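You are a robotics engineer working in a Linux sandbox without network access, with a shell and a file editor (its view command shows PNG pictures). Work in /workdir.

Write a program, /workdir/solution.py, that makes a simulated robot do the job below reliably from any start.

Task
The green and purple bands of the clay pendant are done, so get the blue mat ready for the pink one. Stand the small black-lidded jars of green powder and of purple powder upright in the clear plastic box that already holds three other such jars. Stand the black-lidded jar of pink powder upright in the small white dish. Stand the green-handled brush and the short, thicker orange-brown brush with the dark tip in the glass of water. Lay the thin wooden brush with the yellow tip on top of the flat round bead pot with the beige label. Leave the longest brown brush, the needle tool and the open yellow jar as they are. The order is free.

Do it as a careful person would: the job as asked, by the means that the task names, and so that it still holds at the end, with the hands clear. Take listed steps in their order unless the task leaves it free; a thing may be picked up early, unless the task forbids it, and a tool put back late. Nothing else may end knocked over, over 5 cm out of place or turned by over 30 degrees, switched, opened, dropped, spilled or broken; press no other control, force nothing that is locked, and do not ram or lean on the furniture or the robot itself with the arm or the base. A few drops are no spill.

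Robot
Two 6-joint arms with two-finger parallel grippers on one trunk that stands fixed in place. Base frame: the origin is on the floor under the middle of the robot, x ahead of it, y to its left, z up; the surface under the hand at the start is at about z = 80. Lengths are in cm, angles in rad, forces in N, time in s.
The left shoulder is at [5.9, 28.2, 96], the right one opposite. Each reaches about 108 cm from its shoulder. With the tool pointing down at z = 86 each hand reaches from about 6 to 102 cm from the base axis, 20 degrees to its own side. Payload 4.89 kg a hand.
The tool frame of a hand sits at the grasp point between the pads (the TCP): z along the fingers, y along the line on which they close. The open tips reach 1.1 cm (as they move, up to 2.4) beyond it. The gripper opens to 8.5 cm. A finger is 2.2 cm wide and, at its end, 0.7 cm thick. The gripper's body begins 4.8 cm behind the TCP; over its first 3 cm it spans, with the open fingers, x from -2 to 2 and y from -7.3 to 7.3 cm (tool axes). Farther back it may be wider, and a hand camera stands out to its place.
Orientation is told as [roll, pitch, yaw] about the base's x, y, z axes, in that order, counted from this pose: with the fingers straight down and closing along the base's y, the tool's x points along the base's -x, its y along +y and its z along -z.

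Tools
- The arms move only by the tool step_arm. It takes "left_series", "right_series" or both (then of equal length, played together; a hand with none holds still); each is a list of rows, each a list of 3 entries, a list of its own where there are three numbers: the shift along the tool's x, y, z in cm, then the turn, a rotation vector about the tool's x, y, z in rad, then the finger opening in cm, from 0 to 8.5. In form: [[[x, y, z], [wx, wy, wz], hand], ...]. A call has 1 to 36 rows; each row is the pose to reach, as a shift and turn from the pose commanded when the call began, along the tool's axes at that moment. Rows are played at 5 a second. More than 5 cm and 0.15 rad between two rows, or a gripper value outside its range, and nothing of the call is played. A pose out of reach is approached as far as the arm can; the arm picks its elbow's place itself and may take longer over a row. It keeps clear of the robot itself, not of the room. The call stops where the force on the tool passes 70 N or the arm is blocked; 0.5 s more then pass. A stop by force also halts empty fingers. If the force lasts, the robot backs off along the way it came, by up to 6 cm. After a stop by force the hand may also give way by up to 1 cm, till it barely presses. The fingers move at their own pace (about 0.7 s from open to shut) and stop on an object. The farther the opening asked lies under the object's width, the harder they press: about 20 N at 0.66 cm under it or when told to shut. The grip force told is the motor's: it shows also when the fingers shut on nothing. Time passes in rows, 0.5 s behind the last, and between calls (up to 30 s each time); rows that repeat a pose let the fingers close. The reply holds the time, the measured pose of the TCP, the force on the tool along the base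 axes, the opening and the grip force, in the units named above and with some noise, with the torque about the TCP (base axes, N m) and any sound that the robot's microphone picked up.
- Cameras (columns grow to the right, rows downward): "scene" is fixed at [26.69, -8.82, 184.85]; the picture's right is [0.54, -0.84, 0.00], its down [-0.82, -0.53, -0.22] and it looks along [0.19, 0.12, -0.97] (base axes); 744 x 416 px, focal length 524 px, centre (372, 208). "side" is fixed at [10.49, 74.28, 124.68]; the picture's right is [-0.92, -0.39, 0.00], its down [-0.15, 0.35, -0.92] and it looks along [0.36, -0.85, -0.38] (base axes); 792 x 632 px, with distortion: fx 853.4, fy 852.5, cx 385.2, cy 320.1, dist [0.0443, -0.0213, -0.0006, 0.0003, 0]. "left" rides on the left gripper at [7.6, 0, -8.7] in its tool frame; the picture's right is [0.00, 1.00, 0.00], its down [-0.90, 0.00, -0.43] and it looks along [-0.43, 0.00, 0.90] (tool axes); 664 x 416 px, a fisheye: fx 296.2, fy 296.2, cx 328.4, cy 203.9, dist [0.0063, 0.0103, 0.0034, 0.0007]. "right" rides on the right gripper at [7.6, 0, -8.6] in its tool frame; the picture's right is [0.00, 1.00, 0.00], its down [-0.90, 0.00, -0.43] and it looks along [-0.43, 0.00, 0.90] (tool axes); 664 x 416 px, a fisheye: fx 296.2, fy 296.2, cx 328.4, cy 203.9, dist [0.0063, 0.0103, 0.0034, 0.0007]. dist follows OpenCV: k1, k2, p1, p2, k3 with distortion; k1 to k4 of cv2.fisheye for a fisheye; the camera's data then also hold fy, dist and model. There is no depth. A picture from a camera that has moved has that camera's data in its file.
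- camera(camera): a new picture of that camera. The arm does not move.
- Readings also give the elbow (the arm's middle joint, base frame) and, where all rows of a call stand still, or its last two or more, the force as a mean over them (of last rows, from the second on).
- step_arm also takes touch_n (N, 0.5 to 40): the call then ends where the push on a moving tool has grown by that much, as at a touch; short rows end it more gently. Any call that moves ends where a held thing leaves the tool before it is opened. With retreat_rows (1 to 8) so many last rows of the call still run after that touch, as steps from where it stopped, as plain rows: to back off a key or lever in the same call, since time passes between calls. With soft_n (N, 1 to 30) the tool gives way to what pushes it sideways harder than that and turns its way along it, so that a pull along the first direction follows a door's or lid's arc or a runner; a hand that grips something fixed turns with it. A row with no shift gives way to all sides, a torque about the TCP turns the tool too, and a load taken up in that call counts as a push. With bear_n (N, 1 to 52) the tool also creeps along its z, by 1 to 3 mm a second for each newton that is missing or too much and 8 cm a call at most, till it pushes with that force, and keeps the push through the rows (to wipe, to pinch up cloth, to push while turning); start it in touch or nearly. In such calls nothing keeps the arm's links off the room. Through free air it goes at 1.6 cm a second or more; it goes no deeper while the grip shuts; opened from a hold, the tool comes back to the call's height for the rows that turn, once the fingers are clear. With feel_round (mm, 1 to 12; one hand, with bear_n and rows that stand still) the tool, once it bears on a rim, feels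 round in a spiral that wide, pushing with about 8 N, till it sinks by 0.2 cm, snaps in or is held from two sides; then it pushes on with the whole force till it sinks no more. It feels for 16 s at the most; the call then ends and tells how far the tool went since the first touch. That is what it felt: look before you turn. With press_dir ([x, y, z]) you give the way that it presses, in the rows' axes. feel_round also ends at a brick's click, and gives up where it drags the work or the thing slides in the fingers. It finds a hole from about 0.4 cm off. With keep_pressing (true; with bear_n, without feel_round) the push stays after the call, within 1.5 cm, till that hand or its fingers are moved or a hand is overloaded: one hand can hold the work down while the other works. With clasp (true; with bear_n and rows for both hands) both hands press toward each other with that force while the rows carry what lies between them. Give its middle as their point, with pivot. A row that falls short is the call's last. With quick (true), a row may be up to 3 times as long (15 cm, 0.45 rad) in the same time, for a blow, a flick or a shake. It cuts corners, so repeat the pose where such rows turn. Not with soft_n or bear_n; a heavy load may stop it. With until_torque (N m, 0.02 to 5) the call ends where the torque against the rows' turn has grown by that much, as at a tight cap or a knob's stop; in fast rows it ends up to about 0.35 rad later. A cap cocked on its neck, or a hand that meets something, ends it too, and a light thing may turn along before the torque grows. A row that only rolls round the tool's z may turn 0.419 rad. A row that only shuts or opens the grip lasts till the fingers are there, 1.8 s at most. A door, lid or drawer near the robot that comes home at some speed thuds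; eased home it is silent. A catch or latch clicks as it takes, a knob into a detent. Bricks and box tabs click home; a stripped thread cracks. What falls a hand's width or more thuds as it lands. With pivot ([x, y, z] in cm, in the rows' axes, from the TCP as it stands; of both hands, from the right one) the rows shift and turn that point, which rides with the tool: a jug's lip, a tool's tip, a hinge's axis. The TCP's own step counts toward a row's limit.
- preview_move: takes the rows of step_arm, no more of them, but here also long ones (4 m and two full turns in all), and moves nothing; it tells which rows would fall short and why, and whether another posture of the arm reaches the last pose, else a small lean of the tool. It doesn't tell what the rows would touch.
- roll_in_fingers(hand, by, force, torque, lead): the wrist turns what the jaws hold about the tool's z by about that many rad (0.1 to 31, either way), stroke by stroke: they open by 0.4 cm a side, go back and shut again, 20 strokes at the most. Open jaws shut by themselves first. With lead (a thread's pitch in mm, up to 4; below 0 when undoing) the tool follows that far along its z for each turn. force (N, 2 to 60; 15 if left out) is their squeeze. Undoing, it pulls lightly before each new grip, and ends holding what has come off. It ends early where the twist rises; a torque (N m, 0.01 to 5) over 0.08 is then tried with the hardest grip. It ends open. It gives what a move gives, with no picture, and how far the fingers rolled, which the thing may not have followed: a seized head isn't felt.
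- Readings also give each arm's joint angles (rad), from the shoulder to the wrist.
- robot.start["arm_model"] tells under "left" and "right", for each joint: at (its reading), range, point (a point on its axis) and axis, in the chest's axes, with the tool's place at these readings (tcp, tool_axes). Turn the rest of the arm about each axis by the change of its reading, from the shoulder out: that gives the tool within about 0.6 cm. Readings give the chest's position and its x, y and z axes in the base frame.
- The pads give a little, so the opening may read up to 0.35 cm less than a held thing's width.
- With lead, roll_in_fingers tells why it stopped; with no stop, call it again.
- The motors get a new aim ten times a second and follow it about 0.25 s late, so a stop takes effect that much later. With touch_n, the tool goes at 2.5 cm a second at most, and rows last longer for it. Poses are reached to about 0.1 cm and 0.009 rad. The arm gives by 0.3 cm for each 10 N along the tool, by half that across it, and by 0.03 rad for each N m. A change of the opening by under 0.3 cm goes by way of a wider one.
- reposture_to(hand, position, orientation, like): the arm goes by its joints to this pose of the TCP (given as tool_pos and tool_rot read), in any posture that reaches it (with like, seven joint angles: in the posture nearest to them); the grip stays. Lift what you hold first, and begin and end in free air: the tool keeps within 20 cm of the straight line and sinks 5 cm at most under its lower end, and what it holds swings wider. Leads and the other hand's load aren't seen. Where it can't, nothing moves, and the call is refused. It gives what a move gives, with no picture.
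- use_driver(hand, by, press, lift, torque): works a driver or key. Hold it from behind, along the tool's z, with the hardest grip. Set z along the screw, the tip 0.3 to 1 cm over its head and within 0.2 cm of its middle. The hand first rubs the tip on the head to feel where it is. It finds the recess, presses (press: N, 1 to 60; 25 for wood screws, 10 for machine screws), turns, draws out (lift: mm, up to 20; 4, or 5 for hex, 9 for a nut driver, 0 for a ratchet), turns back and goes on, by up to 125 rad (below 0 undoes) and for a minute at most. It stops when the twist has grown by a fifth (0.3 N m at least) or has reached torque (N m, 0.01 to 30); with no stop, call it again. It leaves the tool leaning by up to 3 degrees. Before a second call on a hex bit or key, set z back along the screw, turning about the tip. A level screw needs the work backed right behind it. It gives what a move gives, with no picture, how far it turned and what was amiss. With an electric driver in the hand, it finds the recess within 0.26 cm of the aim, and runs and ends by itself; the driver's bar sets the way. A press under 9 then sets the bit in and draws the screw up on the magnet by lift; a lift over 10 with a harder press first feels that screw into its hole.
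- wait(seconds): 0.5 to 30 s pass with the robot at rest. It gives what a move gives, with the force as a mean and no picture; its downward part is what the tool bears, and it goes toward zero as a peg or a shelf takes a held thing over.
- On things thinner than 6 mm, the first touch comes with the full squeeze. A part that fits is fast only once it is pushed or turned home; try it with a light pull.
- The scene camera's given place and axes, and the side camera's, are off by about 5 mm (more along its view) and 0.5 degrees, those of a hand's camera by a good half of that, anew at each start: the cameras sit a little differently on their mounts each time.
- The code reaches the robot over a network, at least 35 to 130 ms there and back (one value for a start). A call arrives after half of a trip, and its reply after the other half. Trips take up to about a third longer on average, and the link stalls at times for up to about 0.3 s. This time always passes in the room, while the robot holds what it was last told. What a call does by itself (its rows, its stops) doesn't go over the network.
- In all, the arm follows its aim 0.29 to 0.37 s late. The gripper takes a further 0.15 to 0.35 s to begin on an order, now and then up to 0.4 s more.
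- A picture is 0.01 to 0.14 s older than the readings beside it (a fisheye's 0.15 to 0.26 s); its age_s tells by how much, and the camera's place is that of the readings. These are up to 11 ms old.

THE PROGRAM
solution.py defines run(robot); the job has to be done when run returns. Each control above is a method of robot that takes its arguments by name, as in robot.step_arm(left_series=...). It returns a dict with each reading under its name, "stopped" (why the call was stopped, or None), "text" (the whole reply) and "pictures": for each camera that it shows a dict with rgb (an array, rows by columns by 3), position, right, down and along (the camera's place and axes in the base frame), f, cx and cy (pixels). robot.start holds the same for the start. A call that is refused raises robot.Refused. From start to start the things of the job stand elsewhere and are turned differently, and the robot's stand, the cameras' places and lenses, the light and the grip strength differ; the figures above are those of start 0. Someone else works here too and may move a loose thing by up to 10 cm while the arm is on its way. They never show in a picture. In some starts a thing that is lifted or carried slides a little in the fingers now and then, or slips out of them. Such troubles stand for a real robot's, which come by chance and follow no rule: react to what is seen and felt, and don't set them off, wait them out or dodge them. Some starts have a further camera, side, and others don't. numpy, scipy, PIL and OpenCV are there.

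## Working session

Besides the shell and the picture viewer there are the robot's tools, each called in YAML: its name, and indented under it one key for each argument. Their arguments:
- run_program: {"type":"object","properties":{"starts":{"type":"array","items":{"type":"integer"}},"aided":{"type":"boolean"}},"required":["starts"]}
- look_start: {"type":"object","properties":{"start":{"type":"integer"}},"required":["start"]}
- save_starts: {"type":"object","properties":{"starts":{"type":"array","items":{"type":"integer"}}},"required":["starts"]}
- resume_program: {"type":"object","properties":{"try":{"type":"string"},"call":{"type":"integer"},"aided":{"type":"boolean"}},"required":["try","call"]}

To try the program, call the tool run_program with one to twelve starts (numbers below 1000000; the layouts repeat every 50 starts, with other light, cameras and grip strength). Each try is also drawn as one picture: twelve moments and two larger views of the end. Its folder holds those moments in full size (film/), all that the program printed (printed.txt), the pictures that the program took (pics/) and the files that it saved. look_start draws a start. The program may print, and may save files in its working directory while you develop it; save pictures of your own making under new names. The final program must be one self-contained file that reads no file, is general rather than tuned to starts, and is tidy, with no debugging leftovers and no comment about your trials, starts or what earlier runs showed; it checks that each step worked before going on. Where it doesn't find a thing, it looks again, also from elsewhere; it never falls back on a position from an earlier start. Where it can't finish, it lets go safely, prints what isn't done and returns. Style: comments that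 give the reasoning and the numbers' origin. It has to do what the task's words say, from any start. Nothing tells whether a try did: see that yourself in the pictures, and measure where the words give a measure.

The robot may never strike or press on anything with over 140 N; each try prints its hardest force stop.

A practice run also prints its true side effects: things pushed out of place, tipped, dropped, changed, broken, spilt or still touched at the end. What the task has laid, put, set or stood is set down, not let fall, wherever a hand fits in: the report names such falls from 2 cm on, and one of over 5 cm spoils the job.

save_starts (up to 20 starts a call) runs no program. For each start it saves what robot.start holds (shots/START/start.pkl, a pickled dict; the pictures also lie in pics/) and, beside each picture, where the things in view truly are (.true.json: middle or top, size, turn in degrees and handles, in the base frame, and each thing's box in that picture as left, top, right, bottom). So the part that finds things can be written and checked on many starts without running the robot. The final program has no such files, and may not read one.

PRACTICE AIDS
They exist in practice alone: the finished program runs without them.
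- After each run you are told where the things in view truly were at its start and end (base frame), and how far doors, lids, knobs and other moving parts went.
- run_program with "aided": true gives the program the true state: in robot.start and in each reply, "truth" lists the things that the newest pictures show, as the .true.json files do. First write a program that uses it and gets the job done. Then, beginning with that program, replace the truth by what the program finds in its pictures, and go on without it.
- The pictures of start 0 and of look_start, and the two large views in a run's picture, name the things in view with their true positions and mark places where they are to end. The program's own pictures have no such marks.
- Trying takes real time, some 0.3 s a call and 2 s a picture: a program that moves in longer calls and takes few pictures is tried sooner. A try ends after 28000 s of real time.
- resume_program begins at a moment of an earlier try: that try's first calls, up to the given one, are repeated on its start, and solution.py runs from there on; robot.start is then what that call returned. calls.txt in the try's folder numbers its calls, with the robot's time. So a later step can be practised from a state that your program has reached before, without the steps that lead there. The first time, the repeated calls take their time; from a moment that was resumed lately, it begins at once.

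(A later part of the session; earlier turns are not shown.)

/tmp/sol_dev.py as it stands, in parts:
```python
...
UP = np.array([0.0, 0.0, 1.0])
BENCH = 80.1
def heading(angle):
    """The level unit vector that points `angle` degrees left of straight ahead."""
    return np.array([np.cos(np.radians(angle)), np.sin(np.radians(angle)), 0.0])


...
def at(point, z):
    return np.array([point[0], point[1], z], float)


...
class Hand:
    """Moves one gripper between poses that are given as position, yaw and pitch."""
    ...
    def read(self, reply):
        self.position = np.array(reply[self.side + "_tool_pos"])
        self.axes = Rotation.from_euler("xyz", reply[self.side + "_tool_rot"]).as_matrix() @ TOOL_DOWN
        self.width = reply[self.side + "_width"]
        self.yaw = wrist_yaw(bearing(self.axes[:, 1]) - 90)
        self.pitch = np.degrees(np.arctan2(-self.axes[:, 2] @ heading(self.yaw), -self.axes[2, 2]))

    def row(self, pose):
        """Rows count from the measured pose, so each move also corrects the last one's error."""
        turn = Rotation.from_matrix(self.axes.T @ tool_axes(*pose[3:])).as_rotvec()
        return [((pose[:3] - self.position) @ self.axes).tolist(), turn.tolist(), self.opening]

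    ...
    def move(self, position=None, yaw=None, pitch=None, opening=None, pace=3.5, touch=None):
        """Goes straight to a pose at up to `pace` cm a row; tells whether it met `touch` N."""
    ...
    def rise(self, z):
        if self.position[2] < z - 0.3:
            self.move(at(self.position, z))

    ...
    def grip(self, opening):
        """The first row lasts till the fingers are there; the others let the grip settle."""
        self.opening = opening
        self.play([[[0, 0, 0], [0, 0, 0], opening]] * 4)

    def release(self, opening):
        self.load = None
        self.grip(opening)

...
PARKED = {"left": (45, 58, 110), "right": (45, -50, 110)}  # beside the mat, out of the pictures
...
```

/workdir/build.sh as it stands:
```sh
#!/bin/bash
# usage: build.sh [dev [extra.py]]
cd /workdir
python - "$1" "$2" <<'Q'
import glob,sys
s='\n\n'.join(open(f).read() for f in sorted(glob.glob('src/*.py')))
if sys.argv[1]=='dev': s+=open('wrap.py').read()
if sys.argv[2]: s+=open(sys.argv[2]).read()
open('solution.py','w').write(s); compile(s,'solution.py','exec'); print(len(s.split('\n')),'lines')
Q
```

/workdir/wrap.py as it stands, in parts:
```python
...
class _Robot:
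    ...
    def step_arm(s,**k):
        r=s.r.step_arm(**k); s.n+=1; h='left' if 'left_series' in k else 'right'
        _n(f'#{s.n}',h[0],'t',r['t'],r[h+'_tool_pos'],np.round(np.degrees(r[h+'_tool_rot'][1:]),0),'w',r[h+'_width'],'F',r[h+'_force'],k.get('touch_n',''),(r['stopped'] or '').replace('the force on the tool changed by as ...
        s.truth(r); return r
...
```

run_program:
  starts: [19,23]
  aided: true

```text
start 19: the program ran to its end; ended at 764 s after 405 calls; force stops 0; side effects: jar yellow tipped; jar yellow was pushed out of place; picture: runs/014_start19/film.png
truly, at the start (base frame, cm): green mica jar middle [60.0, -8.0, 81.8], turned 35.0 degrees; clear pigment box top [68.9, -25.6, 80.1], turned -116.0 degrees; purple mica jar middle [55.3, 24.9, 81.8], turned 92.0 degrees; pink mica jar middle [60.5, 18.1, 81.8], turned 28.0 degrees; mixing dish top [45.5, 25.7, 80.5], turned 108.0 degrees; thin paint brush middle [47.4, 6.7, 80.4], turned -69.0 degrees; water cup top [44.5, -6.9, 80.7], turned -90.0 degrees; round paint brush middle [41.2, 6.5, 80.4], turned 92.0 degrees; bead pot middle [57.2, 1.6, 80.7], turned 67.0 degrees; short paint brush middle [44.2, 4.5, 80.4], turned -79.0 degrees; green mica jar lid middle [60.0, -8.0, 83.0], turned 35.0 degrees; long paint brush middle [49.9, -10.8, 80.5], turned -7.0 degrees; brush water glass middle [44.5, -6.8, 83.9], turned -90.0 degrees; glitter pot lid middle [52.9, -7.2, 80.9], turned -70.0 degrees; gold mica jar lid middle [63.8, -26.5, 83.0], turned -13.0 degrees; glitter pot middle [52.9, -7.2, 80.6], turned -70.0 degrees
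truly, at the end (base frame, cm): green mica jar middle [60.2, -7.9, 81.8], turned 35.0 degrees; clear pigment box top [68.9, -25.6, 80.1], turned -116.0 degrees; purple mica jar middle [55.5, 24.9, 81.8], turned 92.0 degrees; pink mica jar middle [60.7, 18.1, 81.8], turned 28.0 degrees; mixing dish top [45.7, 25.7, 80.5], turned 108.0 degrees; thin paint brush middle [45.8, 5.3, 80.4], turned -77.0 degrees; water cup top [44.7, -6.8, 80.6], turned -90.0 degrees; round paint brush middle [42.9, 7.0, 80.4], turned 92.0 degrees; bead pot middle [57.4, 1.6, 80.7], turned 67.0 degrees; short paint brush middle [46.6, 4.5, 80.4], turned -76.0 degrees; yellow mica jar middle [52.3, 5.2, 81.8], turned 65.0 degrees; brush water glass middle [44.7, -6.8, 83.9], turned -90.0 degrees; yellow mica jar lid middle [54.3, 8.2, 80.8], turned -84.0 degrees; silicone mat middle [53.8, 7.4, 80.1], turned -90.0 degrees; bead pot lid middle [57.4, 1.6, 81.2], turned 67.0 degrees; needle tool middle [57.2, 8.9, 80.5], turned -32.0 degrees
4]
49 thin paint brush 1 the green brush slipped out of the fingers [46.72  5.23 84.87] [46.2, 5.9, 80.4]
50 thin paint brush 0 the green brush slipped out of the fingers [46.45  4.98 95.  ] [46.2, 5.9, 80.4]
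51 thin paint brush 1 the green brush slipped out of the fingers [46.44  4.96 84.57] [46.2, 5.9, 80.4]
52 thin paint brush 0 the green brush slipped out of the fingers [46.33  4.85 94.95] [46.3, 6.0, 80.4]
53 thin paint brush 1 the green brush slipped out of the fingers [46.44  5.04 94.99] [46.4, 6.0, 80.4]
54 thin paint brush 0 the green brush slipped out of the fingers [46.56  5.29 94.9 ] [46.7, 6.1, 80.4]
55 thin paint brush 1 the green brush slipped out of the fingers [46.86  4.88 94.65] [47.7, 6.2, 80.4]
56 thin paint brush 0 the green brush slipped out of the fingers [48.29  5.29 95.27] [47.7, 6.2, 80.4]
57 thin paint brush 1 the green brush slipped out of the fingers [48.06  5.25 84.15] [47.7, 6.2, 80.4]
58 thin paint brush 0 the green brush slipped out of the fingers [48.17  5.25 95.11] [47.8, 6.2, 80.4]
59 thin paint brush 1 the green brush slipped out of the fingers [48.18  5.06 94.88] [48.0, 6.3, 80.4]
60 thin paint brush 0 the green brush slipped out of the fingers [48.    5.31 94.63] [48.0, 6.3, 92.4]
61 thin paint brush 1 the green brush slipped out of the fingers [47.71  5.08 84.17] [47.3, 6.0, 80.4]
62 thin paint brush 0 the green brush slipped out of the fingers [47.46  5.01 95.29] [47.3, 6.0, 80.4]
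63 thin paint brush 1 the green brush slipped out of the fingers [47.51  5.06 94.89] [47.5, 6.0, 80.4]
64 thin paint brush 0 the green brush slipped out of the fingers [47.73  5.08 94.51] [47.7, 6.2, 92.3]
65 thin paint brush 1 the green brush slipped out of the fingers [47.84  5.05 84.04] [47.5, 6.1, 80.4]
66 thin paint brush 0 the green brush slipped out of the fingers [47.75  5.21 94.49] [47.8, 6.3, 92.3]
67 thin paint brush 1 the green brush slipped out of the fingers [45.96  4.5  95.05] [45.9, 5.6, 80.4]
68 thin paint brush 0 the green brush slipped out of the fingers [45.85  4.72 95.09] [45.9, 5.6, 80.4]
69 thin paint brush 1 the green brush slipped out of the fingers [46.12  4.53 94.86] [45.8, 5.6, 80.4]
70 thin paint brush 0 the green brush slipped out of the fingers [46.22  4.6  94.55] [45.7, 5.5, 92.4]
71 thin paint brush 1 the green brush slipped out of the fingers [46.25  4.31 94.9 ] [45.8, 5.3, 80.4]
('round', 0) ..................
('round', 1) ..................
('thin ', 0) XXXXX..XXXXXXXXXXX
('thin ', 1) XXXXX.XXXXXXXXXXXX

start 23: the program ran to its end; ended at 815 s after 431 calls; force stops 0; side effects: brush used was dropped, not set down; picture: runs/014_start23/film.png
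truly, at the start (base frame, cm): green mica jar middle [55.0, -8.0, 81.8], turned 35.0 degrees; clear pigment box top [63.9, -25.6, 80.1], turned -116.0 degrees; purple mica jar middle [50.3, 24.9, 81.8], turned 92.0 degrees; pink mica jar middle [55.5, 18.1, 81.8], turned 28.0 degrees; mixing dish top [38.6, 25.7, 80.5], turned -103.0 degrees; thin paint brush middle [42.4, 6.7, 80.4], turned -69.0 degrees; water cup top [39.5, -6.9, 80.7], turned -90.0 degrees; round paint brush middle [36.2, 6.5, 80.4], turned 92.0 degrees; bead pot middle [52.2, 1.6, 80.7], turned 67.0 degrees; short paint brush middle [39.2, 4.5, 80.4], turned -79.0 degrees; gold mica jar lid middle [58.8, -26.5, 83.0], turned -13.0 degrees; silver mica jar lid middle [62.3, -22.1, 81.9], turned 163.0 degrees; silver mica jar middle [61.9, -23.3, 81.9], turned 163.0 degrees; gold mica jar middle [58.8, -26.5, 81.8], turned -13.0 degrees; copper mica jar lid middle [62.7, -26.5, 81.9], turned -155.0 degrees; green mica jar lid middle [55.0, -8.0, 83.0], turned 35.0 degrees
truly, at the end (base frame, cm): green mica jar middle [55.1, -8.0, 81.8], turned 35.0 degrees; clear pigment box top [63.9, -25.6, 80.1], turned -116.0 degrees; purple mica jar middle [50.3, 24.9, 81.8], turned 92.0 degrees; pink mica jar middle [55.5, 18.1, 81.8], turned 28.0 degrees; mixing dish top [38.6, 25.7, 80.5], turned -103.0 degrees; thin paint brush middle [43.2, 6.1, 80.4], turned -72.0 degrees; water cup top [39.6, -6.9, 80.6], turned -90.0 degrees; round paint brush middle [37.2, 7.0, 80.4], turned 93.0 degrees; bead pot middle [52.3, 1.6, 80.7], turned 67.0 degrees; short paint brush middle [39.7, 4.6, 80.4], turned -81.0 degrees; yellow mica jar middle [47.6, 4.8, 81.8], turned 164.0 degrees; yellow mica jar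 lid middle [48.9, 8.1, 80.8], turned -89.0 degrees; silicone mat middle [48.6, 7.4, 80.1], turned -90.0 degrees; bead pot lid middle [52.3, 1.6, 81.2], turned 67.0 degrees; needle tool middle [51.9, 8.8, 80.5], turned -31.0 degrees; brush water glass middle [39.6, -6.9, 83.9], turned -90.0 degrees
round paint brush 0 82.53 82.53 0.5 0.51
round paint brush 1 82.52 82.51 3.6 0.5
13 round paint brush 1 the green brush slipped out of the fingers [36.34  5.65 94.35] [36.3, 6.9, 80.4]
27 round paint brush 1 the green brush slipped out of the fingers [36.81  6.16 94.4 ] [36.9, 7.1, 80.4]
28 round paint brush 0 the green brush slipped out of the fingers [37.05  5.93 94.86] [37.1, 7.1, 80.4]
29 round paint brush 1 the green brush slipped out of the fingers [37.2   5.96 94.52] [36.9, 7.0, 80.4]
33 round paint brush 1 the green brush slipped out of the fingers [37.25  5.83 94.32] [37.2, 7.0, 80.4]
36 thin paint brush 0 the green brush slipped out of the fingers [42.79  6.01 95.85] [42.4, 6.7, 80.4]
37 thin paint brush 1 the green brush slipped out of the fingers [42.97  5.77 94.34] [42.8, 6.8, 80.4]
('round', 0) ..............X...
('round', 1) ......X......XX.X.
('thin ', 0) X.................
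('thin ', 1) X.................
```

```bash
cd /workdir && head -12 runs/014_start19/printed.txt | cut -c1-150; for r in runs/008* runs/009* runs/012*; do echo -n "${r:5} "; grep -A1 "4  [0-9]* : TOUCH" $r/trace.txt | grep -v TOUCH | grep "#" | sed 's/.*\] w \(\S*\) F.*/\1/' | tr '\n' ' '; echo -n " | "; grep "2  [0-9]* : TOUCH" $r/trace.txt | sed 's/.*\] w \(\S*\) F.*/\1/' | tr '\n' ' '; grep "grip_point" $r/trace.txt | sed 's/.*-> \(\S*\) .*/\1/' | tr '\n' ' '; echo; done
```

```text
round paint brush 0 82.52 82.55 -0.4 0.5
round paint brush 1 82.51 82.5 5.4 0.52
36 thin paint brush 0 the green brush slipped out of the fingers [47.84  6.   95.69] [47.5, 6.7, 80.4]
37 thin paint brush 1 the green brush slipped out of the fingers [47.87  6.08 95.88] [47.3, 6.6, 80.4]
38 thin paint brush 0 the green brush slipped out of the fingers [47.52  5.34 95.88] [47.2, 6.6, 80.4]
39 thin paint brush 1 the green brush slipped out of the fingers [47.84  5.98 95.86] [47.3, 6.6, 80.4]
40 thin paint brush 0 the green brush slipped out of the fingers [47.62  5.44 96.02] [47.3, 6.6, 80.4]
41 thin paint brush 1 the green brush slipped out of the fingers [47.75  5.86 95.88] [47.3, 6.6, 80.4]
42 thin paint brush 0 the green brush slipped out of the fingers [47.79  5.67 95.89] [47.3, 6.6, 80.4]
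43 thin paint brush 1 the green brush slipped out of the fingers [47.87  5.78 95.7 ] [47.3, 6.6, 80.4]
44 thin paint brush 0 the green brush slipped out of the fingers [47.42  5.63 95.7 ] [47.4, 6.6, 80.4]
45 thin paint brush 1 the green brush slipped out of the fingers [47.75  5.6  84.35] [47.5, 6.6, 80.4]
008_start1 0.61 0.46 0.54  | 0.61 0.46 11.50 10.00 11.50 
008_start2 0.56 0.46 0.53  | 0.56 0.46 11.50 10.00 11.50 
008_start3 0.6 0.44 0.49 0.54  | 0.6 0.49 11.50 10.00 10.50 10.00 
008_start4 0.57 0.5 0.49  | 0.57 0.5 11.50 10.00 11.50 
008_start5 0.62 0.49 0.54  | 0.62 0.49 11.50 10.00 11.50 
008_start6 0.61 0.48 0.51  | 0.61 0.48 11.50 10.00 11.50 
008_start7 0.6 0.48 0.45 0.51  | 0.6 0.45 11.50 11.50 11.50 11.00 
008_start8 0.61 0.47 0.5  | 0.61 0.47 11.50 10.00 11.50 
009_start10 0.59 0.46 0.51  | 0.59 0.46 11.50 10.00 11.50 
009_start11 0.59 0.48 0.51  | 0.59 0.48 11.50 10.00 11.50 
009_start12 0.6 0.46 0.52  | 0.6 0.46 11.50 10.00 11.00 
009_start13 0.6 0.51 0.53  | 0.6 0.51 11.50 10.00 11.00 
009_start14 0.61 0.49 0.49  | 0.61 0.49 11.50 10.00 11.50 
009_start15 0.59 0.49 0.53  | 0.59 0.49 11.50 10.00 10.00 
009_start16 0.62 0.48 0.52  | 0.62 0.48 11.50 10.00 11.50 
009_start9 0.6 0.47 0.52  | 0.6 0.47 11.50 10.00 11.50 
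012_start18 0.6 0.59 0.48 0.52  | 0.56 0.48 11.50 11.50 10.00 11.00 
012_start19 0.59 0.47 0.52  | 0.59 0.47 11.50 10.00 11.50 
012_start20 0.59 0.44 0.52  | 0.59 0.44 11.50 10.00 11.50 
012_start21 0.59 0.5 0.53  | 0.59 0.5 11.50 10.00 11.00 
012_start22 0.59 0.5 0.51  | 0.59 0.5 11.50 10.00 11.50 
012_start23 0.6 0.46 0.53 0.51  | 0.6 0.46 11.50 10.00 11.50 11.50 
012_start24 0.59 0.49 0.52  | 0.59 0.49 11.50 10.00 11.50 
012_start25 0.57 0.5 0.54 0.5  | 0.57 0.5 11.50 10.00 11.50 10.50 
012_start26 0.63 0.47 0.51  | 0.63 0.47 11.50 10.00 11.00 
012_start27 0.59 0.5 0.52  | 0.59 0.5 11.50 10.00 11.50 
012_start28 0.62 0.48 0.53  | 0.62 0.48 11.50 10.00 11.50 
012_start29 0.61 0.46 0.52  | 0.61 0.46 11.50 10.00 11.00 
```

```bash
cd /workdir && cat > probe1.py <<'P'

def run(robot):
    T={}
    class R:
        start=robot.start; Refused=robot.Refused
        def step_arm(s,**k):
            r=robot.step_arm(**k)
            for t in r.get('truth') or []:
                if 'centre' in t: T[t['name']]=t
            s.last=r
            return r
    r=R(); hand=Hand(r,'right'); ob=Hand(r,'left'); ob.move(PARKED['left'],0,0)
    x=[t for t in robot.start['truth'] if t['name']=='round paint brush'][0]['centre']
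    hand.move(at(x,BENCH+16),0,0); rs=np.random.default_rng(1); res={}; log=[]
    name='round paint brush'; hand.move(yaw=92,opening=1.8)
    for i in range(60):
        mode=i%2; op=(0.0,0.32)[mode]
        t=T[name]; yaw=t['yaw']+rs.normal(0,0.7); c=np.array(t['centre'])+heading(yaw+90)*rs.normal(0,0.1)-heading(yaw)*1.2; row=[i,op,'roll',t['tilt']]
        def note(): row.extend(['|',hand.position[2],hand.width,r.last['right_grasp_force'],round(hand.position[2]-T[name]['centre'][2],2)])
        try:
            hand.move(at(c,83.1),yaw,opening=1.8)
            hand.move(at(c,82.0),pace=0.3,touch=4)
            hand.grip(op); note(); row.append(r.last['right_force'])
            hand.load='green brush'; p=hand.position.copy()
            hand.move(p+15*UP); note()
            hand.move(p+0.1*UP); note(); hand.release(1.8); res.setdefault(mode,[]).append('.')
        except Trouble as e:
            note(); row.append('SLIP '+str(r.last['stopped'])+str([l for l in r.last['text'].split('\n') if 'heard' in l])); res.setdefault(mode,[]).append('X'); hand.release(1.8)
        log.append(' '.join(map(str,row)))
    for k,v in res.items(): print(k,''.join(v))
    hand.rise(BENCH+16); name='pink mica jar'; out=[]
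    hand.move(at(T[name]['centre'],BENCH+16),0,opening=5.5)
    for i in range(20):
        c=T[name]['centre']; hand.move(at(c,86.5),opening=5.5); hand.move(at(c,84.6)); hand.grip(2.5); p=hand.position.copy()
        hand.move(p+8*UP); out.append(round(hand.position[2]-T[name]['centre'][2],1)); hand.move(p+0.3*UP); hand.release(5.5)
    print(*out); hand.rise(BENCH+16)
    open('log.txt','w').write('\n'.join(log))
P
./build.sh clean probe1.py
```

```text
1425 lines
```

run_program:
  starts: [23,25,20]
  aided: true

```text
start 23: the program ran to its end; ended at 687 s after 382 calls; force stops 0; side effects: brush used on the floor; brush used was dropped, not set down; picture: runs/015_start23/film.png
truly, at the start (base frame, cm): green mica jar middle [55.0, -8.0, 81.8], turned 35.0 degrees; clear pigment box top [63.9, -25.6, 80.1], turned -116.0 degrees; purple mica jar middle [50.3, 24.9, 81.8], turned 92.0 degrees; pink mica jar middle [55.5, 18.1, 81.8], turned 28.0 degrees; mixing dish top [38.6, 25.7, 80.5], turned -103.0 degrees; thin paint brush middle [42.4, 6.7, 80.4], turned -69.0 degrees; water cup top [39.5, -6.9, 80.7], turned -90.0 degrees; round paint brush middle [36.2, 6.5, 80.4], turned 92.0 degrees; bead pot middle [52.2, 1.6, 80.7], turned 67.0 degrees; short paint brush middle [39.2, 4.5, 80.4], turned -79.0 degrees; gold mica jar lid middle [58.8, -26.5, 83.0], turned -13.0 degrees; silver mica jar lid middle [62.3, -22.1, 81.9], turned 163.0 degrees; silver mica jar middle [61.9, -23.3, 81.9], turned 163.0 degrees; gold mica jar middle [58.8, -26.5, 81.8], turned -13.0 degrees; copper mica jar lid middle [62.7, -26.5, 81.9], turned -155.0 degrees; green mica jar lid middle [55.0, -8.0, 83.0], turned 35.0 degrees
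truly, at the end (base frame, cm): green mica jar middle [55.0, -8.0, 81.8], turned 35.0 degrees; clear pigment box top [63.9, -25.6, 80.1], turned -116.0 degrees; purple mica jar middle [50.3, 24.9, 81.8], turned 92.0 degrees; pink mica jar middle [55.8, 18.5, 81.8], turned 19.0 degrees; mixing dish top [38.6, 25.7, 80.5], turned -103.0 degrees; thin paint brush middle [42.4, 6.7, 80.4], turned -69.0 degrees; water cup top [39.5, -6.9, 80.6], turned -90.0 degrees; round paint brush middle [18.5, -33.9, 0.3], turned 71.0 degrees; bead pot middle [52.2, 1.6, 80.7], turned 67.0 degrees; short paint brush middle [39.4, 4.6, 80.4], turned -80.0 degrees; pink mica jar lid middle [55.8, 18.5, 83.0], turned 19.0 degrees; purple mica jar lid middle [50.3, 24.9, 83.0], turned 92.0 degrees; black ink pad lid middle [59.6, 11.5, 81.2], turned -101.0 degrees; black ink pad middle [59.6, 11.5, 80.7], turned -101.0 degrees; letter stamp middle [67.3, 8.6, 85.1], turned -139.0 degrees; needle tool middle [51.8, 8.8, 80.5], turned -32.0 degrees
0 .X.............X..XXXXXXXXXXXX
1 ..XXX....X....X..XXXXXXXXXXXXX
2.8 2.8 2.9 2.8 2.9 2.8 2.9 2.8 2.8 2.8 2.8 2.8 2.9 2.9 2.7 2.8 2.8 2.8 2.9 2.8

start 25: the program ran to its end; ended at 862 s after 469 calls; force stops 0; side effects: none; picture: runs/015_start25/film.png
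truly, at the start (base frame, cm): green mica jar middle [55.0, -2.9, 81.8], turned 35.0 degrees; clear pigment box top [63.9, -20.6, 80.1], turned -116.0 degrees; purple mica jar middle [50.3, 29.9, 81.8], turned 92.0 degrees; pink mica jar middle [55.5, 23.1, 81.8], turned 28.0 degrees; mixing dish top [40.9, 30.1, 80.5], turned -2.0 degrees; thin paint brush middle [42.4, 11.7, 80.4], turned -69.0 degrees; water cup top [39.5, -1.9, 80.6], turned -90.0 degrees; round paint brush middle [36.2, 11.5, 80.4], turned 92.0 degrees; bead pot middle [52.2, 6.6, 80.7], turned 67.0 degrees; short paint brush middle [39.2, 9.5, 80.4], turned -79.0 degrees; purple mica jar lid middle [50.3, 29.9, 83.0], turned 92.0 degrees; pink mica jar lid middle [55.5, 23.1, 83.0], turned 28.0 degrees; mixing dish middle [40.9, 30.1, 81.5], turned -2.0 degrees; green mica jar lid middle [55.0, -2.9, 83.0], turned 35.0 degrees; oval clay pendant middle [45.0, 22.3, 80.3], turned -60.0 degrees; gold mica jar lid middle [58.8, -21.5, 83.0], turned -13.0 degrees
truly, at the end (base frame, cm): green mica jar middle [55.0, -2.9, 81.8], turned 35.0 degrees; clear pigment box top [63.9, -20.6, 80.1], turned -116.0 degrees; purple mica jar middle [50.3, 29.9, 81.8], turned 92.0 degrees; pink mica jar middle [56.4, 23.8, 81.8], turned 15.0 degrees; mixing dish top [40.9, 30.1, 80.5], turned -2.0 degrees; thin paint brush middle [42.8, 11.8, 80.4], turned -81.0 degrees; water cup top [39.5, -1.8, 80.6], turned -90.0 degrees; round paint brush middle [39.5, 13.0, 80.4], turned 90.0 degrees; bead pot middle [52.2, 6.6, 80.7], turned 67.0 degrees; short paint brush middle [41.6, 9.6, 80.4], turned -88.0 degrees; pink mica jar lid middle [56.4, 23.8, 83.0], turned 15.0 degrees; purple mica jar lid middle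 [50.3, 29.9, 83.0], turned 92.0 degrees; black ink pad lid middle [59.8, 16.1, 81.2], turned -101.0 degrees; black ink pad middle [59.7, 16.2, 80.7], turned -101.0 degrees; letter stamp middle [67.3, 13.7, 85.1], turned -139.0 degrees; letter stamp middle [68.0, 14.2, 85.1], turned -139.0 degrees
0 ...........X.XXXXXX.XX.X.X....
1 ..........X...XX.........X....
2.9 3.0 2.8 2.7 2.5 2.2 2.4 2.6 2.8 2.8 2.8 3.0 2.7 2.8 2.8 2.8 2.8 2.9 2.9 2.9

start 20: the program ran to its end; ended at 868 s after 478 calls; force stops 0; side effects: brush used was dropped, not set down; picture: runs/015_start20/film.png
truly, at the start (base frame, cm): green mica jar middle [55.0, -8.0, 81.8], turned 35.0 degrees; clear pigment box top [63.9, -25.6, 80.1], turned -116.0 degrees; purple mica jar middle [50.3, 24.9, 81.8], turned 92.0 degrees; pink mica jar middle [55.5, 18.1, 81.8], turned 28.0 degrees; mixing dish top [40.8, 25.1, 80.5], turned 87.0 degrees; thin paint brush middle [42.4, 6.7, 80.4], turned -69.0 degrees; water cup top [39.5, -6.9, 80.6], turned -90.0 degrees; round paint brush middle [36.2, 6.5, 80.4], turned 92.0 degrees; bead pot middle [52.2, 1.6, 80.7], turned 67.0 degrees; short paint brush middle [39.2, 4.5, 80.4], turned -79.0 degrees; gold mica jar lid middle [58.8, -26.5, 83.0], turned -13.0 degrees; clay scrap middle [49.0, -34.4, 84.6], turned 168.0 degrees; clear plastic bag middle [48.8, -34.3, 84.5]; clay scrap middle [48.8, -34.6, 83.9], turned -124.0 degrees; gold mica jar middle [58.8, -26.5, 81.8], turned -13.0 degrees; silver mica jar middle [61.9, -23.3, 81.9], turned 163.0 degrees
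truly, at the end (base frame, cm): green mica jar middle [55.0, -8.0, 81.8], turned 35.0 degrees; clear pigment box top [63.9, -25.6, 80.1], turned -116.0 degrees; purple mica jar middle [50.3, 24.9, 81.8], turned 92.0 degrees; pink mica jar middle [55.5, 19.1, 81.8], turned 17.0 degrees; mixing dish top [40.8, 25.1, 80.5], turned 87.0 degrees; thin paint brush middle [42.5, 6.7, 80.4], turned -71.0 degrees; water cup top [39.5, -6.9, 80.6], turned -90.0 degrees; round paint brush middle [38.0, 7.4, 80.4], turned 87.0 degrees; bead pot middle [52.2, 1.6, 80.7], turned 67.0 degrees; short paint brush middle [40.3, 4.7, 80.4], turned -86.0 degrees; pink mica jar lid middle [55.5, 19.1, 83.0], turned 17.0 degrees; purple mica jar lid middle [50.3, 24.9, 83.0], turned 92.0 degrees; black ink pad lid middle [59.5, 11.6, 81.2], turned -101.0 degrees; black ink pad middle [59.5, 11.6, 80.7], turned -101.0 degrees; needle tool middle [51.9, 8.8, 80.5], turned -31.0 degrees; oval clay pendant middle [45.0, 17.3, 80.3], turned -60.0 degrees
0 ......X.......XXX..X....X....X
1 ..........X...................
2.8 2.9 2.9 2.8 2.9 2.9 2.8 2.9 2.8 2.8 2.8 2.8 2.9 2.9 2.8 2.9 2.8 2.8 2.9 2.8
```

```bash
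cd /workdir && for r in 23 20 25; do echo == $r; (head -4 runs/015_start$r/log.txt; grep SLIP runs/015_start$r/log.txt | head -11) | sed 's/stopped in row//; s/the held thing left the tool/LEFT/; s/(right hand)//' | cut -c1-150; done
```

```text
== 23
0 0.0 roll 0 | 82.55 0.51 31.4 2.15 [0.1, 0.3, 0.4] | 97.49 0.51 31.6 2.19 | 82.71 0.51 31.6 2.11
1 0.32 roll 0 | 82.54 0.52 8.3 2.14 [-0.2, 0.2, 0.3] | 97.53 0.52 7.9 2.13 | 82.7 0.52 8.0 2.1
2 0.0 roll 0 | 82.55 0.56 31.3 2.15 [0.8, -0.1, 1.2] | 97.6 0.0 27.5 17.2 SLIP None[]
3 0.32 roll 0 | 82.55 0.52 31.2 2.15 [0.5, 0.6, 0.3] | 97.61 0.52 31.3 2.11 | 82.57 0.52 31.7 2.17
2 0.0 roll 0 | 82.55 0.56 31.3 2.15 [0.8, -0.1, 1.2] | 97.6 0.0 27.5 17.2 SLIP None[]
5 0.32 roll 0 | 82.54 0.53 18.3 2.14 [-0.3, 0.7, -1.0] | 95.35 0.37 0.0 14.95 SLIP  7 : LEFT; the commanded pose is now the measured one[]
7 0.32 roll 0 | 82.55 0.53 10.8 2.15 [-0.3, -0.6, 0.5] | 97.34 0.33 0.0 16.94 SLIP  7 : LEFT; the commanded pose is now the measured one[]
9 0.32 roll 0 | 82.53 0.5 31.3 2.13 [0.4, 0.1, 0.0] | 97.62 0.36 0.0 17.22 SLIP  7 : LEFT; the commanded pose is now the measured one[]
19 0.32 roll 0 | 82.55 0.51 18.5 2.15 [-0.3, -0.2, -0.5] | 97.58 0.23 0.1 17.18 SLIP  7 : LEFT; the commanded pose is now the measured one[]
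29 0.32 roll 0 | 82.56 0.51 10.4 2.16 SLIP  3 : LEFT; the commanded pose is now the measured one[]
30 0.0 roll 0 | 82.54 0.52 31.8 2.14 [-0.7, -0.1, 0.0] | 97.53 0.0 27.0 17.13 SLIP  7 : LEFT; the commanded pose is now the measured one[]
35 0.32 roll 0 | 82.82 0.43 29.8 2.42 [0.3, 0.1, 0.0] | 97.73 0.43 29.8 2.33 | 87.65 0.39 0.0 60.45 SLIP  6 : LEFT; the commanded pose is now the meas
36 0.0 roll 135 | 84.23 1.79 0.0 83.93 SLIP None[]
37 0.32 roll 135 | 84.24 1.79 0.1 83.94 SLIP None[]
38 0.0 roll 135 | 84.24 1.79 0.0 83.94 SLIP None[]
== 20
0 0.0 roll 0 | 82.55 0.52 25.1 2.15 [0.0, 0.2, -0.3] | 97.49 0.52 25.7 2.19 | 82.52 0.52 25.6 2.12
1 0.32 roll 0 | 82.55 0.53 18.1 2.15 [0.0, 0.7, 1.2] | 97.61 0.53 18.7 2.11 | 82.66 0.53 18.4 2.16
2 0.0 roll 0 | 82.55 0.52 25.9 2.15 [0.1, 0.0, -0.6] | 97.43 0.52 25.2 2.13 | 82.8 0.52 25.4 2.1
3 0.32 roll 0 | 82.52 0.51 25.1 2.12 [0.0, 0.3, -0.3] | 97.58 0.51 25.2 2.18 | 82.53 0.51 25.5 2.13
12 0.0 roll 0 | 82.53 0.51 25.4 2.13 [-0.5, 0.5, -1.0] | 97.39 0.0 22.2 16.99 SLIP  7 : LEFT; the commanded pose is now the measured one[]
21 0.32 roll 0 | 82.57 0.52 25.2 2.17 [-0.2, 0.2, 1.1] | 96.73 0.33 0.1 16.33 SLIP  7 : LEFT; the commanded pose is now the measured one[]
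28 0.0 roll 90 | 83.07 0.01 22.7 2.67 [0.2, 0.3, -0.2] | 98.07 0.01 22.6 17.67 SLIP None[]
30 0.0 roll 90 | 83.04 0.0 22.7 2.64 [1.2, 0.6, -1.4] | 97.87 0.0 22.8 17.47 SLIP None[]
32 0.0 roll 90 | 83.01 0.0 21.9 2.61 [0.7, 0.3, 0.2] | 97.88 0.0 22.6 17.48 SLIP None[]
38 0.0 roll 90 | 82.56 0.5 25.8 2.16 [-0.5, 0.0, -0.1] | 97.48 0.0 22.6 17.08 SLIP None['heard: thud']
48 0.0 roll 135 | 83.0 0.0 22.5 2.6 [-0.3, -0.3, 5.3] | 97.89 0.0 22.8 17.49 SLIP None[]
58 0.0 roll 135 | 82.55 0.54 25.1 2.15 [-0.2, 1.0, 0.8] | 97.61 0.0 22.5 17.21 SLIP  7 : LEFT; the commanded pose is now the measured one[]
== 25
0 0.0 roll 0 | 82.52 0.49 22.1 2.12 [0.7, -1.3, -0.4] | 97.51 0.49 22.6 2.11 | 82.58 0.49 22.8 2.08
1 0.32 roll 0 | 82.57 0.51 22.7 2.17 [-0.6, -0.3, 0.9] | 97.53 0.51 22.6 2.13 | 82.74 0.51 22.6 2.14
2 0.0 roll 0 | 82.53 0.5 22.1 2.13 [1.6, 0.3, -0.3] | 97.37 0.5 22.8 2.17 | 82.63 0.5 22.4 2.23
3 0.32 roll 0 | 82.53 0.52 22.8 2.13 [0.6, -0.4, -0.4] | 97.48 0.52 22.4 2.18 | 82.78 0.52 22.5 2.18
21 0.32 roll 0 | 82.55 0.49 22.4 2.15 [0.1, -0.8, 0.5] | 96.06 0.32 0.1 15.66 SLIP  7 : LEFT; the commanded pose is now the measured one[]
22 0.0 roll 0 | 82.99 0.02 18.2 2.59 [-0.3, -0.1, 3.5] | 97.82 0.02 18.6 17.42 SLIP None[]
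26 0.0 roll 45 | 83.02 0.0 19.9 2.62 [-0.4, -0.8, 3.2] | 97.86 0.0 20.5 17.46 SLIP None[]
28 0.0 roll 45 | 83.0 0.0 19.7 2.6 [0.5, -0.2, 2.1] | 97.91 0.0 20.6 17.51 SLIP None[]
29 0.32 roll 45 | 83.01 0.26 0.0 2.61 SLIP  4 : LEFT; the commanded pose is now the measured one[]
30 0.0 roll 135 | 82.98 0.0 14.9 2.58 [-0.4, -0.3, 4.3] | 84.51 0.0 18.5 4.11 SLIP  3 : LEFT; the commanded pose is now the measured one[]
31 0.32 roll 135 | 83.0 0.41 0.1 2.6 SLIP  3 : LEFT; the commanded pose is now the measured one[]
32 0.0 roll 135 | 83.07 0.01 20.1 2.67 [-0.8, -0.5, -0.9] | 98.16 0.01 19.8 17.76 SLIP None[]
34 0.0 roll 135 | 83.01 0.02 15.4 2.61 [-0.2, -0.9, 1.1] | 83.67 0.02 20.5 3.27 SLIP  3 : LEFT; the commanded pose is now the measured one[]
36 0.0 roll 135 | 83.03 0.0 20.4 2.63 [-0.3, -0.9, 4.9] | 97.81 0.0 19.9 17.41 SLIP None[]
40 0.0 roll 45 | 83.01 0.01 18.8 2.61 [0.2, 0.8, -0.2] | 97.99 0.01 19.3 17.59 SLIP None[]
```

```bash
cd /workdir && for r in 23 20 25; do echo == $r; grep -v SLIP runs/015_start$r/log.txt | python -c "
import sys
for l in sys.stdin:
    p=[x.split() for x in l.split('|')]
    print(p[0][0]+':%+.2f/%+.2f'%(float(p[2][3])-float(p[1][3]),float(p[2][1])-float(p[1][1])),end=' ')
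"; echo; done
python - <<'P'
s=open('/workdir/probe1.py').read()
a=s.index("    for i in range(60):"); 
s=s[:a]+'''    home=np.array(T[name]['centre']); modes=[(3.5,),(1.0,)]
    for i in range(70):
        mode=i%2; pace=modes[mode][0]
        t=T[name]; yaw=t['yaw']; c=np.array(t['centre'])-heading(yaw)*1.2; row=[i,pace,'roll',t['tilt']]; c0=np.array(t['centre'])
        if c0[2]<80: break
        def note(): row.extend(['|',hand.position[2],hand.width,r.last['right_grasp_force'],round(hand.position[2]-T[name]['centre'][2],2)])
        try:
            hand.move(at(c,83.1),yaw,opening=1.8)
            hand.move(at(c,82.0),pace=0.3,touch=4)
            hand.grip(0.0); note()
            hand.load='green brush'; p=hand.position.copy()
            hand.move(p+15*UP+(0,5,0),pace=pace); note()
            hand.move(at(home-heading(92)*1.2,p[2]+0.1),92,pace=pace); note(); hand.release(1.8); res.setdefault(mode,[]).append('.')
        except Trouble as e:
            note(); st=r.last['stopped']; hand.release(1.8); row.append('SLIP '+str(st)[14:17]+str([l for l in r.last['text'].split('\\n') if 'heard' in l])+' landed %s'%np.round(T[name]['centre']-c0,1)); res.setdefault(mode,[]).append('X')
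        log.append(' '.join(map(str,row)))
    for k,v in res.items(): print(k,''.join(v))
    hand.rise(BENCH+16)
    open('log.txt','w').write('\\n'.join(log))
'''
open('/workdir/probe2.py','w').write(s)
P
./build.sh clean probe2.py
```

```text
== 23
0:+0.04/+0.00 1:-0.01/+0.00 3:-0.04/+0.00 4:-0.04/+0.00 6:-0.01/+0.00 8:+0.02/+0.00 10:-0.04/+0.00 11:+0.01/+0.00 12:-0.03/+0.00 13:+0.03/+0.00 14:+0.04/+0.00 15:-0.04/+0.00 16:+0.04/+0.00 17:-0.02/+0.00 18:+0.01/+0.00 20:+0.00/+0.00 21:+0.00/+0.00 22:-0.02/+0.00 23:+0.03/+0.00 24:-0.02/+0.00 25:-0.01/+0.00 26:+0.01/+0.00 27:-0.04/+0.00 28:-0.04/+0.00 31:+14.99/+0.00 32:+0.04/+0.00 33:-0.03/+0.00 34:+0.02/+0.00 
== 20
0:+0.04/+0.00 1:-0.04/+0.00 2:-0.02/+0.00 3:+0.06/+0.00 4:-0.06/+0.00 5:-0.01/+0.00 6:-0.01/+0.00 7:+0.00/+0.00 8:-0.06/+0.00 9:+0.01/+0.00 10:+0.03/+0.00 11:+0.05/+0.00 13:+0.02/+0.00 14:-0.06/+0.00 15:-0.03/+0.00 16:+0.02/+0.00 17:+0.00/+0.00 18:-0.05/+0.00 19:-0.04/+0.00 20:-0.02/+0.00 22:-0.03/+0.00 23:+0.08/+0.00 24:+0.00/+0.00 25:+0.04/+0.00 26:-0.04/+0.00 27:+14.95/+0.00 29:+14.94/+0.00 31:+15.09/+0.00 33:+15.09/+0.00 34:+0.01/+0.00 35:-0.01/+0.00 36:-0.08/+0.00 37:-0.06/+0.00 39:+0.01/+0.00 40:+0.07/+0.00 41:-0.01/+0.00 42:+0.04/+0.00 43:+0.01/+0.00 44:+0.05/+0.00 45:+0.07/+0.00 46:+0.04/+0.00 47:+0.00/+0.00 49:+0.02/+0.00 50:+0.02/+0.00 51:+0.02/+0.00 52:+0.00/+0.00 53:-0.01/+0.00 54:-0.01/+0.00 55:-0.02/+0.00 56:-0.01/+0.00 57:+0.01/+0.00 59:-0.03/+0.00 
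== 25
0:-0.01/+0.00 1:-0.04/+0.00 2:+0.04/+0.00 3:+0.05/+0.00 4:-0.02/+0.00 5:+0.03/+0.00 6:+0.03/+0.00 7:-0.05/+0.00 8:-0.02/+0.00 9:-0.06/+0.00 10:+0.02/+0.00 11:-0.01/+0.00 12:+0.01/+0.00 13:+0.02/+0.00 14:+0.00/+0.00 15:+14.86/+0.00 16:-0.01/+0.00 17:+0.03/+0.00 18:+0.00/+0.00 19:+0.01/+0.00 20:+0.03/+0.00 23:+14.92/+0.00 24:-0.02/+0.00 25:+14.81/+0.00 27:+15.04/+0.00 33:+15.06/+0.00 35:+14.93/+0.00 37:+15.09/+0.00 38:+0.03/+0.00 39:+14.73/+0.00 41:+14.97/+0.00 43:-0.01/+0.00 44:+0.00/+0.00 45:+0.01/+0.00 47:+14.93/+0.00 48:+0.00/+0.00 49:-0.02/+0.00 52:-0.01/+0.00 53:+0.05/+0.00 54:+0.00/+0.00 55:+0.05/+0.00 56:+0.00/+0.00 57:+0.03/+0.00 58:-0.02/+0.00 59:+0.03/+0.00 
1422 lines
```

run_program:
  starts: [23,20]
  aided: true

```text
start 23: the program ran to its end; ended at 1006 s after 420 calls; force stops 0; side effects: none; picture: runs/016_start23/film.png
truly, at the start (base frame, cm): green mica jar middle [55.0, -8.0, 81.8], turned 35.0 degrees; clear pigment box top [63.9, -25.6, 80.1], turned -116.0 degrees; purple mica jar middle [50.3, 24.9, 81.8], turned 92.0 degrees; pink mica jar middle [55.5, 18.1, 81.8], turned 28.0 degrees; mixing dish top [38.6, 25.7, 80.5], turned -103.0 degrees; thin paint brush middle [42.4, 6.7, 80.4], turned -69.0 degrees; water cup top [39.5, -6.9, 80.7], turned -90.0 degrees; round paint brush middle [36.2, 6.5, 80.4], turned 92.0 degrees; bead pot middle [52.2, 1.6, 80.7], turned 67.0 degrees; short paint brush middle [39.2, 4.5, 80.4], turned -79.0 degrees; gold mica jar lid middle [58.8, -26.5, 83.0], turned -13.0 degrees; silver mica jar lid middle [62.3, -22.1, 81.9], turned 163.0 degrees; silver mica jar middle [61.9, -23.3, 81.9], turned 163.0 degrees; gold mica jar middle [58.8, -26.5, 81.8], turned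 -13.0 degrees; copper mica jar lid middle [62.7, -26.5, 81.9], turned -155.0 degrees; green mica jar lid middle [55.0, -8.0, 83.0], turned 35.0 degrees
truly, at the end (base frame, cm): green mica jar middle [55.0, -8.0, 81.8], turned 35.0 degrees; clear pigment box top [63.9, -25.6, 80.1], turned -116.0 degrees; purple mica jar middle [50.3, 24.9, 81.8], turned 92.0 degrees; pink mica jar middle [55.5, 18.1, 81.8], turned 28.0 degrees; mixing dish top [38.6, 25.7, 80.5], turned -103.0 degrees; thin paint brush middle [42.4, 6.7, 80.4], turned -69.0 degrees; water cup top [39.5, -6.9, 80.6], turned -90.0 degrees; round paint brush middle [36.1, 6.6, 80.4], turned 92.0 degrees; bead pot middle [52.2, 1.6, 80.7], turned 67.0 degrees; short paint brush middle [39.2, 4.5, 80.4], turned -79.0 degrees; yellow mica jar middle [46.1, 5.6, 81.8], turned 161.0 degrees; brush water glass middle [39.5, -6.9, 83.9], turned -90.0 degrees; yellow mica jar lid middle [48.7, 8.0, 80.8], turned -90.0 degrees; silicone mat middle [48.5, 7.4, 80.1], turned -90.0 degrees; paper scrap middle [43.7, 16.5, 80.3]; oval clay pendant middle [45.0, 17.3, 80.3], turned -60.0 degrees
0 ............................X...X..
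1 ......X......................X.....

start 20: the program ran to its end; ended at 978 s after 419 calls; force stops 0; side effects: brush used was dropped, not set down; picture: runs/016_start20/film.png
truly, at the start (base frame, cm): green mica jar middle [55.0, -8.0, 81.8], turned 35.0 degrees; clear pigment box top [63.9, -25.6, 80.1], turned -116.0 degrees; purple mica jar middle [50.3, 24.9, 81.8], turned 92.0 degrees; pink mica jar middle [55.5, 18.1, 81.8], turned 28.0 degrees; mixing dish top [40.8, 25.1, 80.5], turned 87.0 degrees; thin paint brush middle [42.4, 6.7, 80.4], turned -69.0 degrees; water cup top [39.5, -6.9, 80.6], turned -90.0 degrees; round paint brush middle [36.2, 6.5, 80.4], turned 92.0 degrees; bead pot middle [52.2, 1.6, 80.7], turned 67.0 degrees; short paint brush middle [39.2, 4.5, 80.4], turned -79.0 degrees; gold mica jar lid middle [58.8, -26.5, 83.0], turned -13.0 degrees; clay scrap middle [49.0, -34.4, 84.6], turned 168.0 degrees; clear plastic bag middle [48.8, -34.3, 84.5]; clay scrap middle [48.8, -34.6, 83.9], turned -124.0 degrees; gold mica jar middle [58.8, -26.5, 81.8], turned -13.0 degrees; silver mica jar middle [61.9, -23.3, 81.9], turned 163.0 degrees
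truly, at the end (base frame, cm): green mica jar middle [55.0, -8.0, 81.8], turned 35.0 degrees; clear pigment box top [63.9, -25.6, 80.1], turned -116.0 degrees; purple mica jar middle [50.3, 24.9, 81.8], turned 92.0 degrees; pink mica jar middle [55.5, 18.1, 81.8], turned 28.0 degrees; mixing dish top [40.8, 25.1, 80.5], turned 87.0 degrees; thin paint brush middle [42.4, 6.7, 80.4], turned -69.0 degrees; water cup top [39.5, -6.9, 80.6], turned -90.0 degrees; round paint brush middle [36.3, 6.5, 80.4], turned 92.0 degrees; bead pot middle [52.2, 1.6, 80.7], turned 67.0 degrees; short paint brush middle [39.2, 4.5, 80.4], turned -79.0 degrees; yellow mica jar middle [46.1, 5.6, 81.8], turned 161.0 degrees; brush water glass middle [39.5, -6.9, 83.9], turned -90.0 degrees; yellow mica jar lid middle [48.7, 8.0, 80.8], turned -90.0 degrees; silicone mat middle [48.5, 7.4, 80.1], turned -90.0 degrees; paper scrap middle [43.7, 16.5, 80.3]; oval clay pendant middle [45.0, 17.3, 80.3], turned -60.0 degrees
0 ...............X......X............
1 .X................X.....X..........
```

```bash
cd /workdir && ls && wc -l src/*.py && grep SLIP runs/016_start*/log.txt; cat build.sh
```

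```text
build.sh
dev.py
inj1.py
inj2.py
lg.py
mont.py
pics
probe1.py
probe2.py
runs
shots
solution.py
src
start0
stats.py
sub.py
tf.sh
tr.py
v
wrap.py
   52 src/10_geom.py
   16 src/15_tint.py
  101 src/20_view.py
   57 src/25_calib.py
   41 src/30_round.py
   26 src/32_colour.py
  191 src/35_stick.py
  101 src/40_things.py
  115 src/45_box.py
  118 src/50_hand.py
  549 src/60_job.py
 1367 total
runs/016_start20/log.txt:3 1.0 roll 0 | 82.53 0.52 25.8 2.13 | 87.0 0.0 23.0 6.6 SLIP  9 [] landed [0.  0.4 0. ]
runs/016_start20/log.txt:30 3.5 roll 0 | 82.53 0.5 25.7 2.13 | 96.71 0.0 22.1 16.31 SLIP  7 [] landed [0.2 0.9 0. ]
runs/016_start20/log.txt:37 1.0 roll 0 | 82.54 0.51 25.3 2.14 | 94.8 0.02 22.4 14.4 SLIP  18[] landed [-0.2  2.5  0. ]
runs/016_start20/log.txt:44 3.5 roll 0 | 82.54 0.54 25.8 2.14 | 97.53 0.01 22.6 17.13 SLIP  7 [] landed [0.2 4.  0. ]
runs/016_start20/log.txt:49 1.0 roll 0 | 82.58 0.52 25.7 2.18 | 87.18 0.03 20.4 6.78 SLIP  10[] landed [0.  0.4 0. ]
runs/016_start23/log.txt:13 1.0 roll 0 | 82.53 0.5 31.1 2.13 | 86.3 0.01 26.9 5.9 SLIP  8 [] landed [0.  0.2 0. ]
runs/016_start23/log.txt:56 3.5 roll 0 | 82.55 0.54 31.1 2.15 | 97.52 0.02 27.3 17.12 SLIP  7 [] landed [-0.3  2.4  0. ]
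runs/016_start23/log.txt:59 1.0 roll 0 | 82.52 0.52 31.3 2.12 | 90.01 0.0 26.6 9.61 SLIP  13[] landed [0.1 1.1 0. ]
runs/016_start23/log.txt:64 3.5 roll 0 | 82.53 0.52 31.6 2.13 | 96.93 0.0 26.9 16.53 SLIP  7 [] landed [0.1 0.8 0. ]
#!/bin/bash
# usage: build.sh [dev [extra.py]]
cd /workdir
python - "$1" "$2" <<'Q'
import glob,sys
s='\n\n'.join(open(f).read() for f in sorted(glob.glob('src/*.py')))
if sys.argv[1]=='dev': s+=open('wrap.py').read()
if sys.argv[2]: s+=open(sys.argv[2]).read()
open('solution.py','w').write(s); compile(s,'solution.py','exec'); print(len(s.split('\n')),'lines')
Q
```

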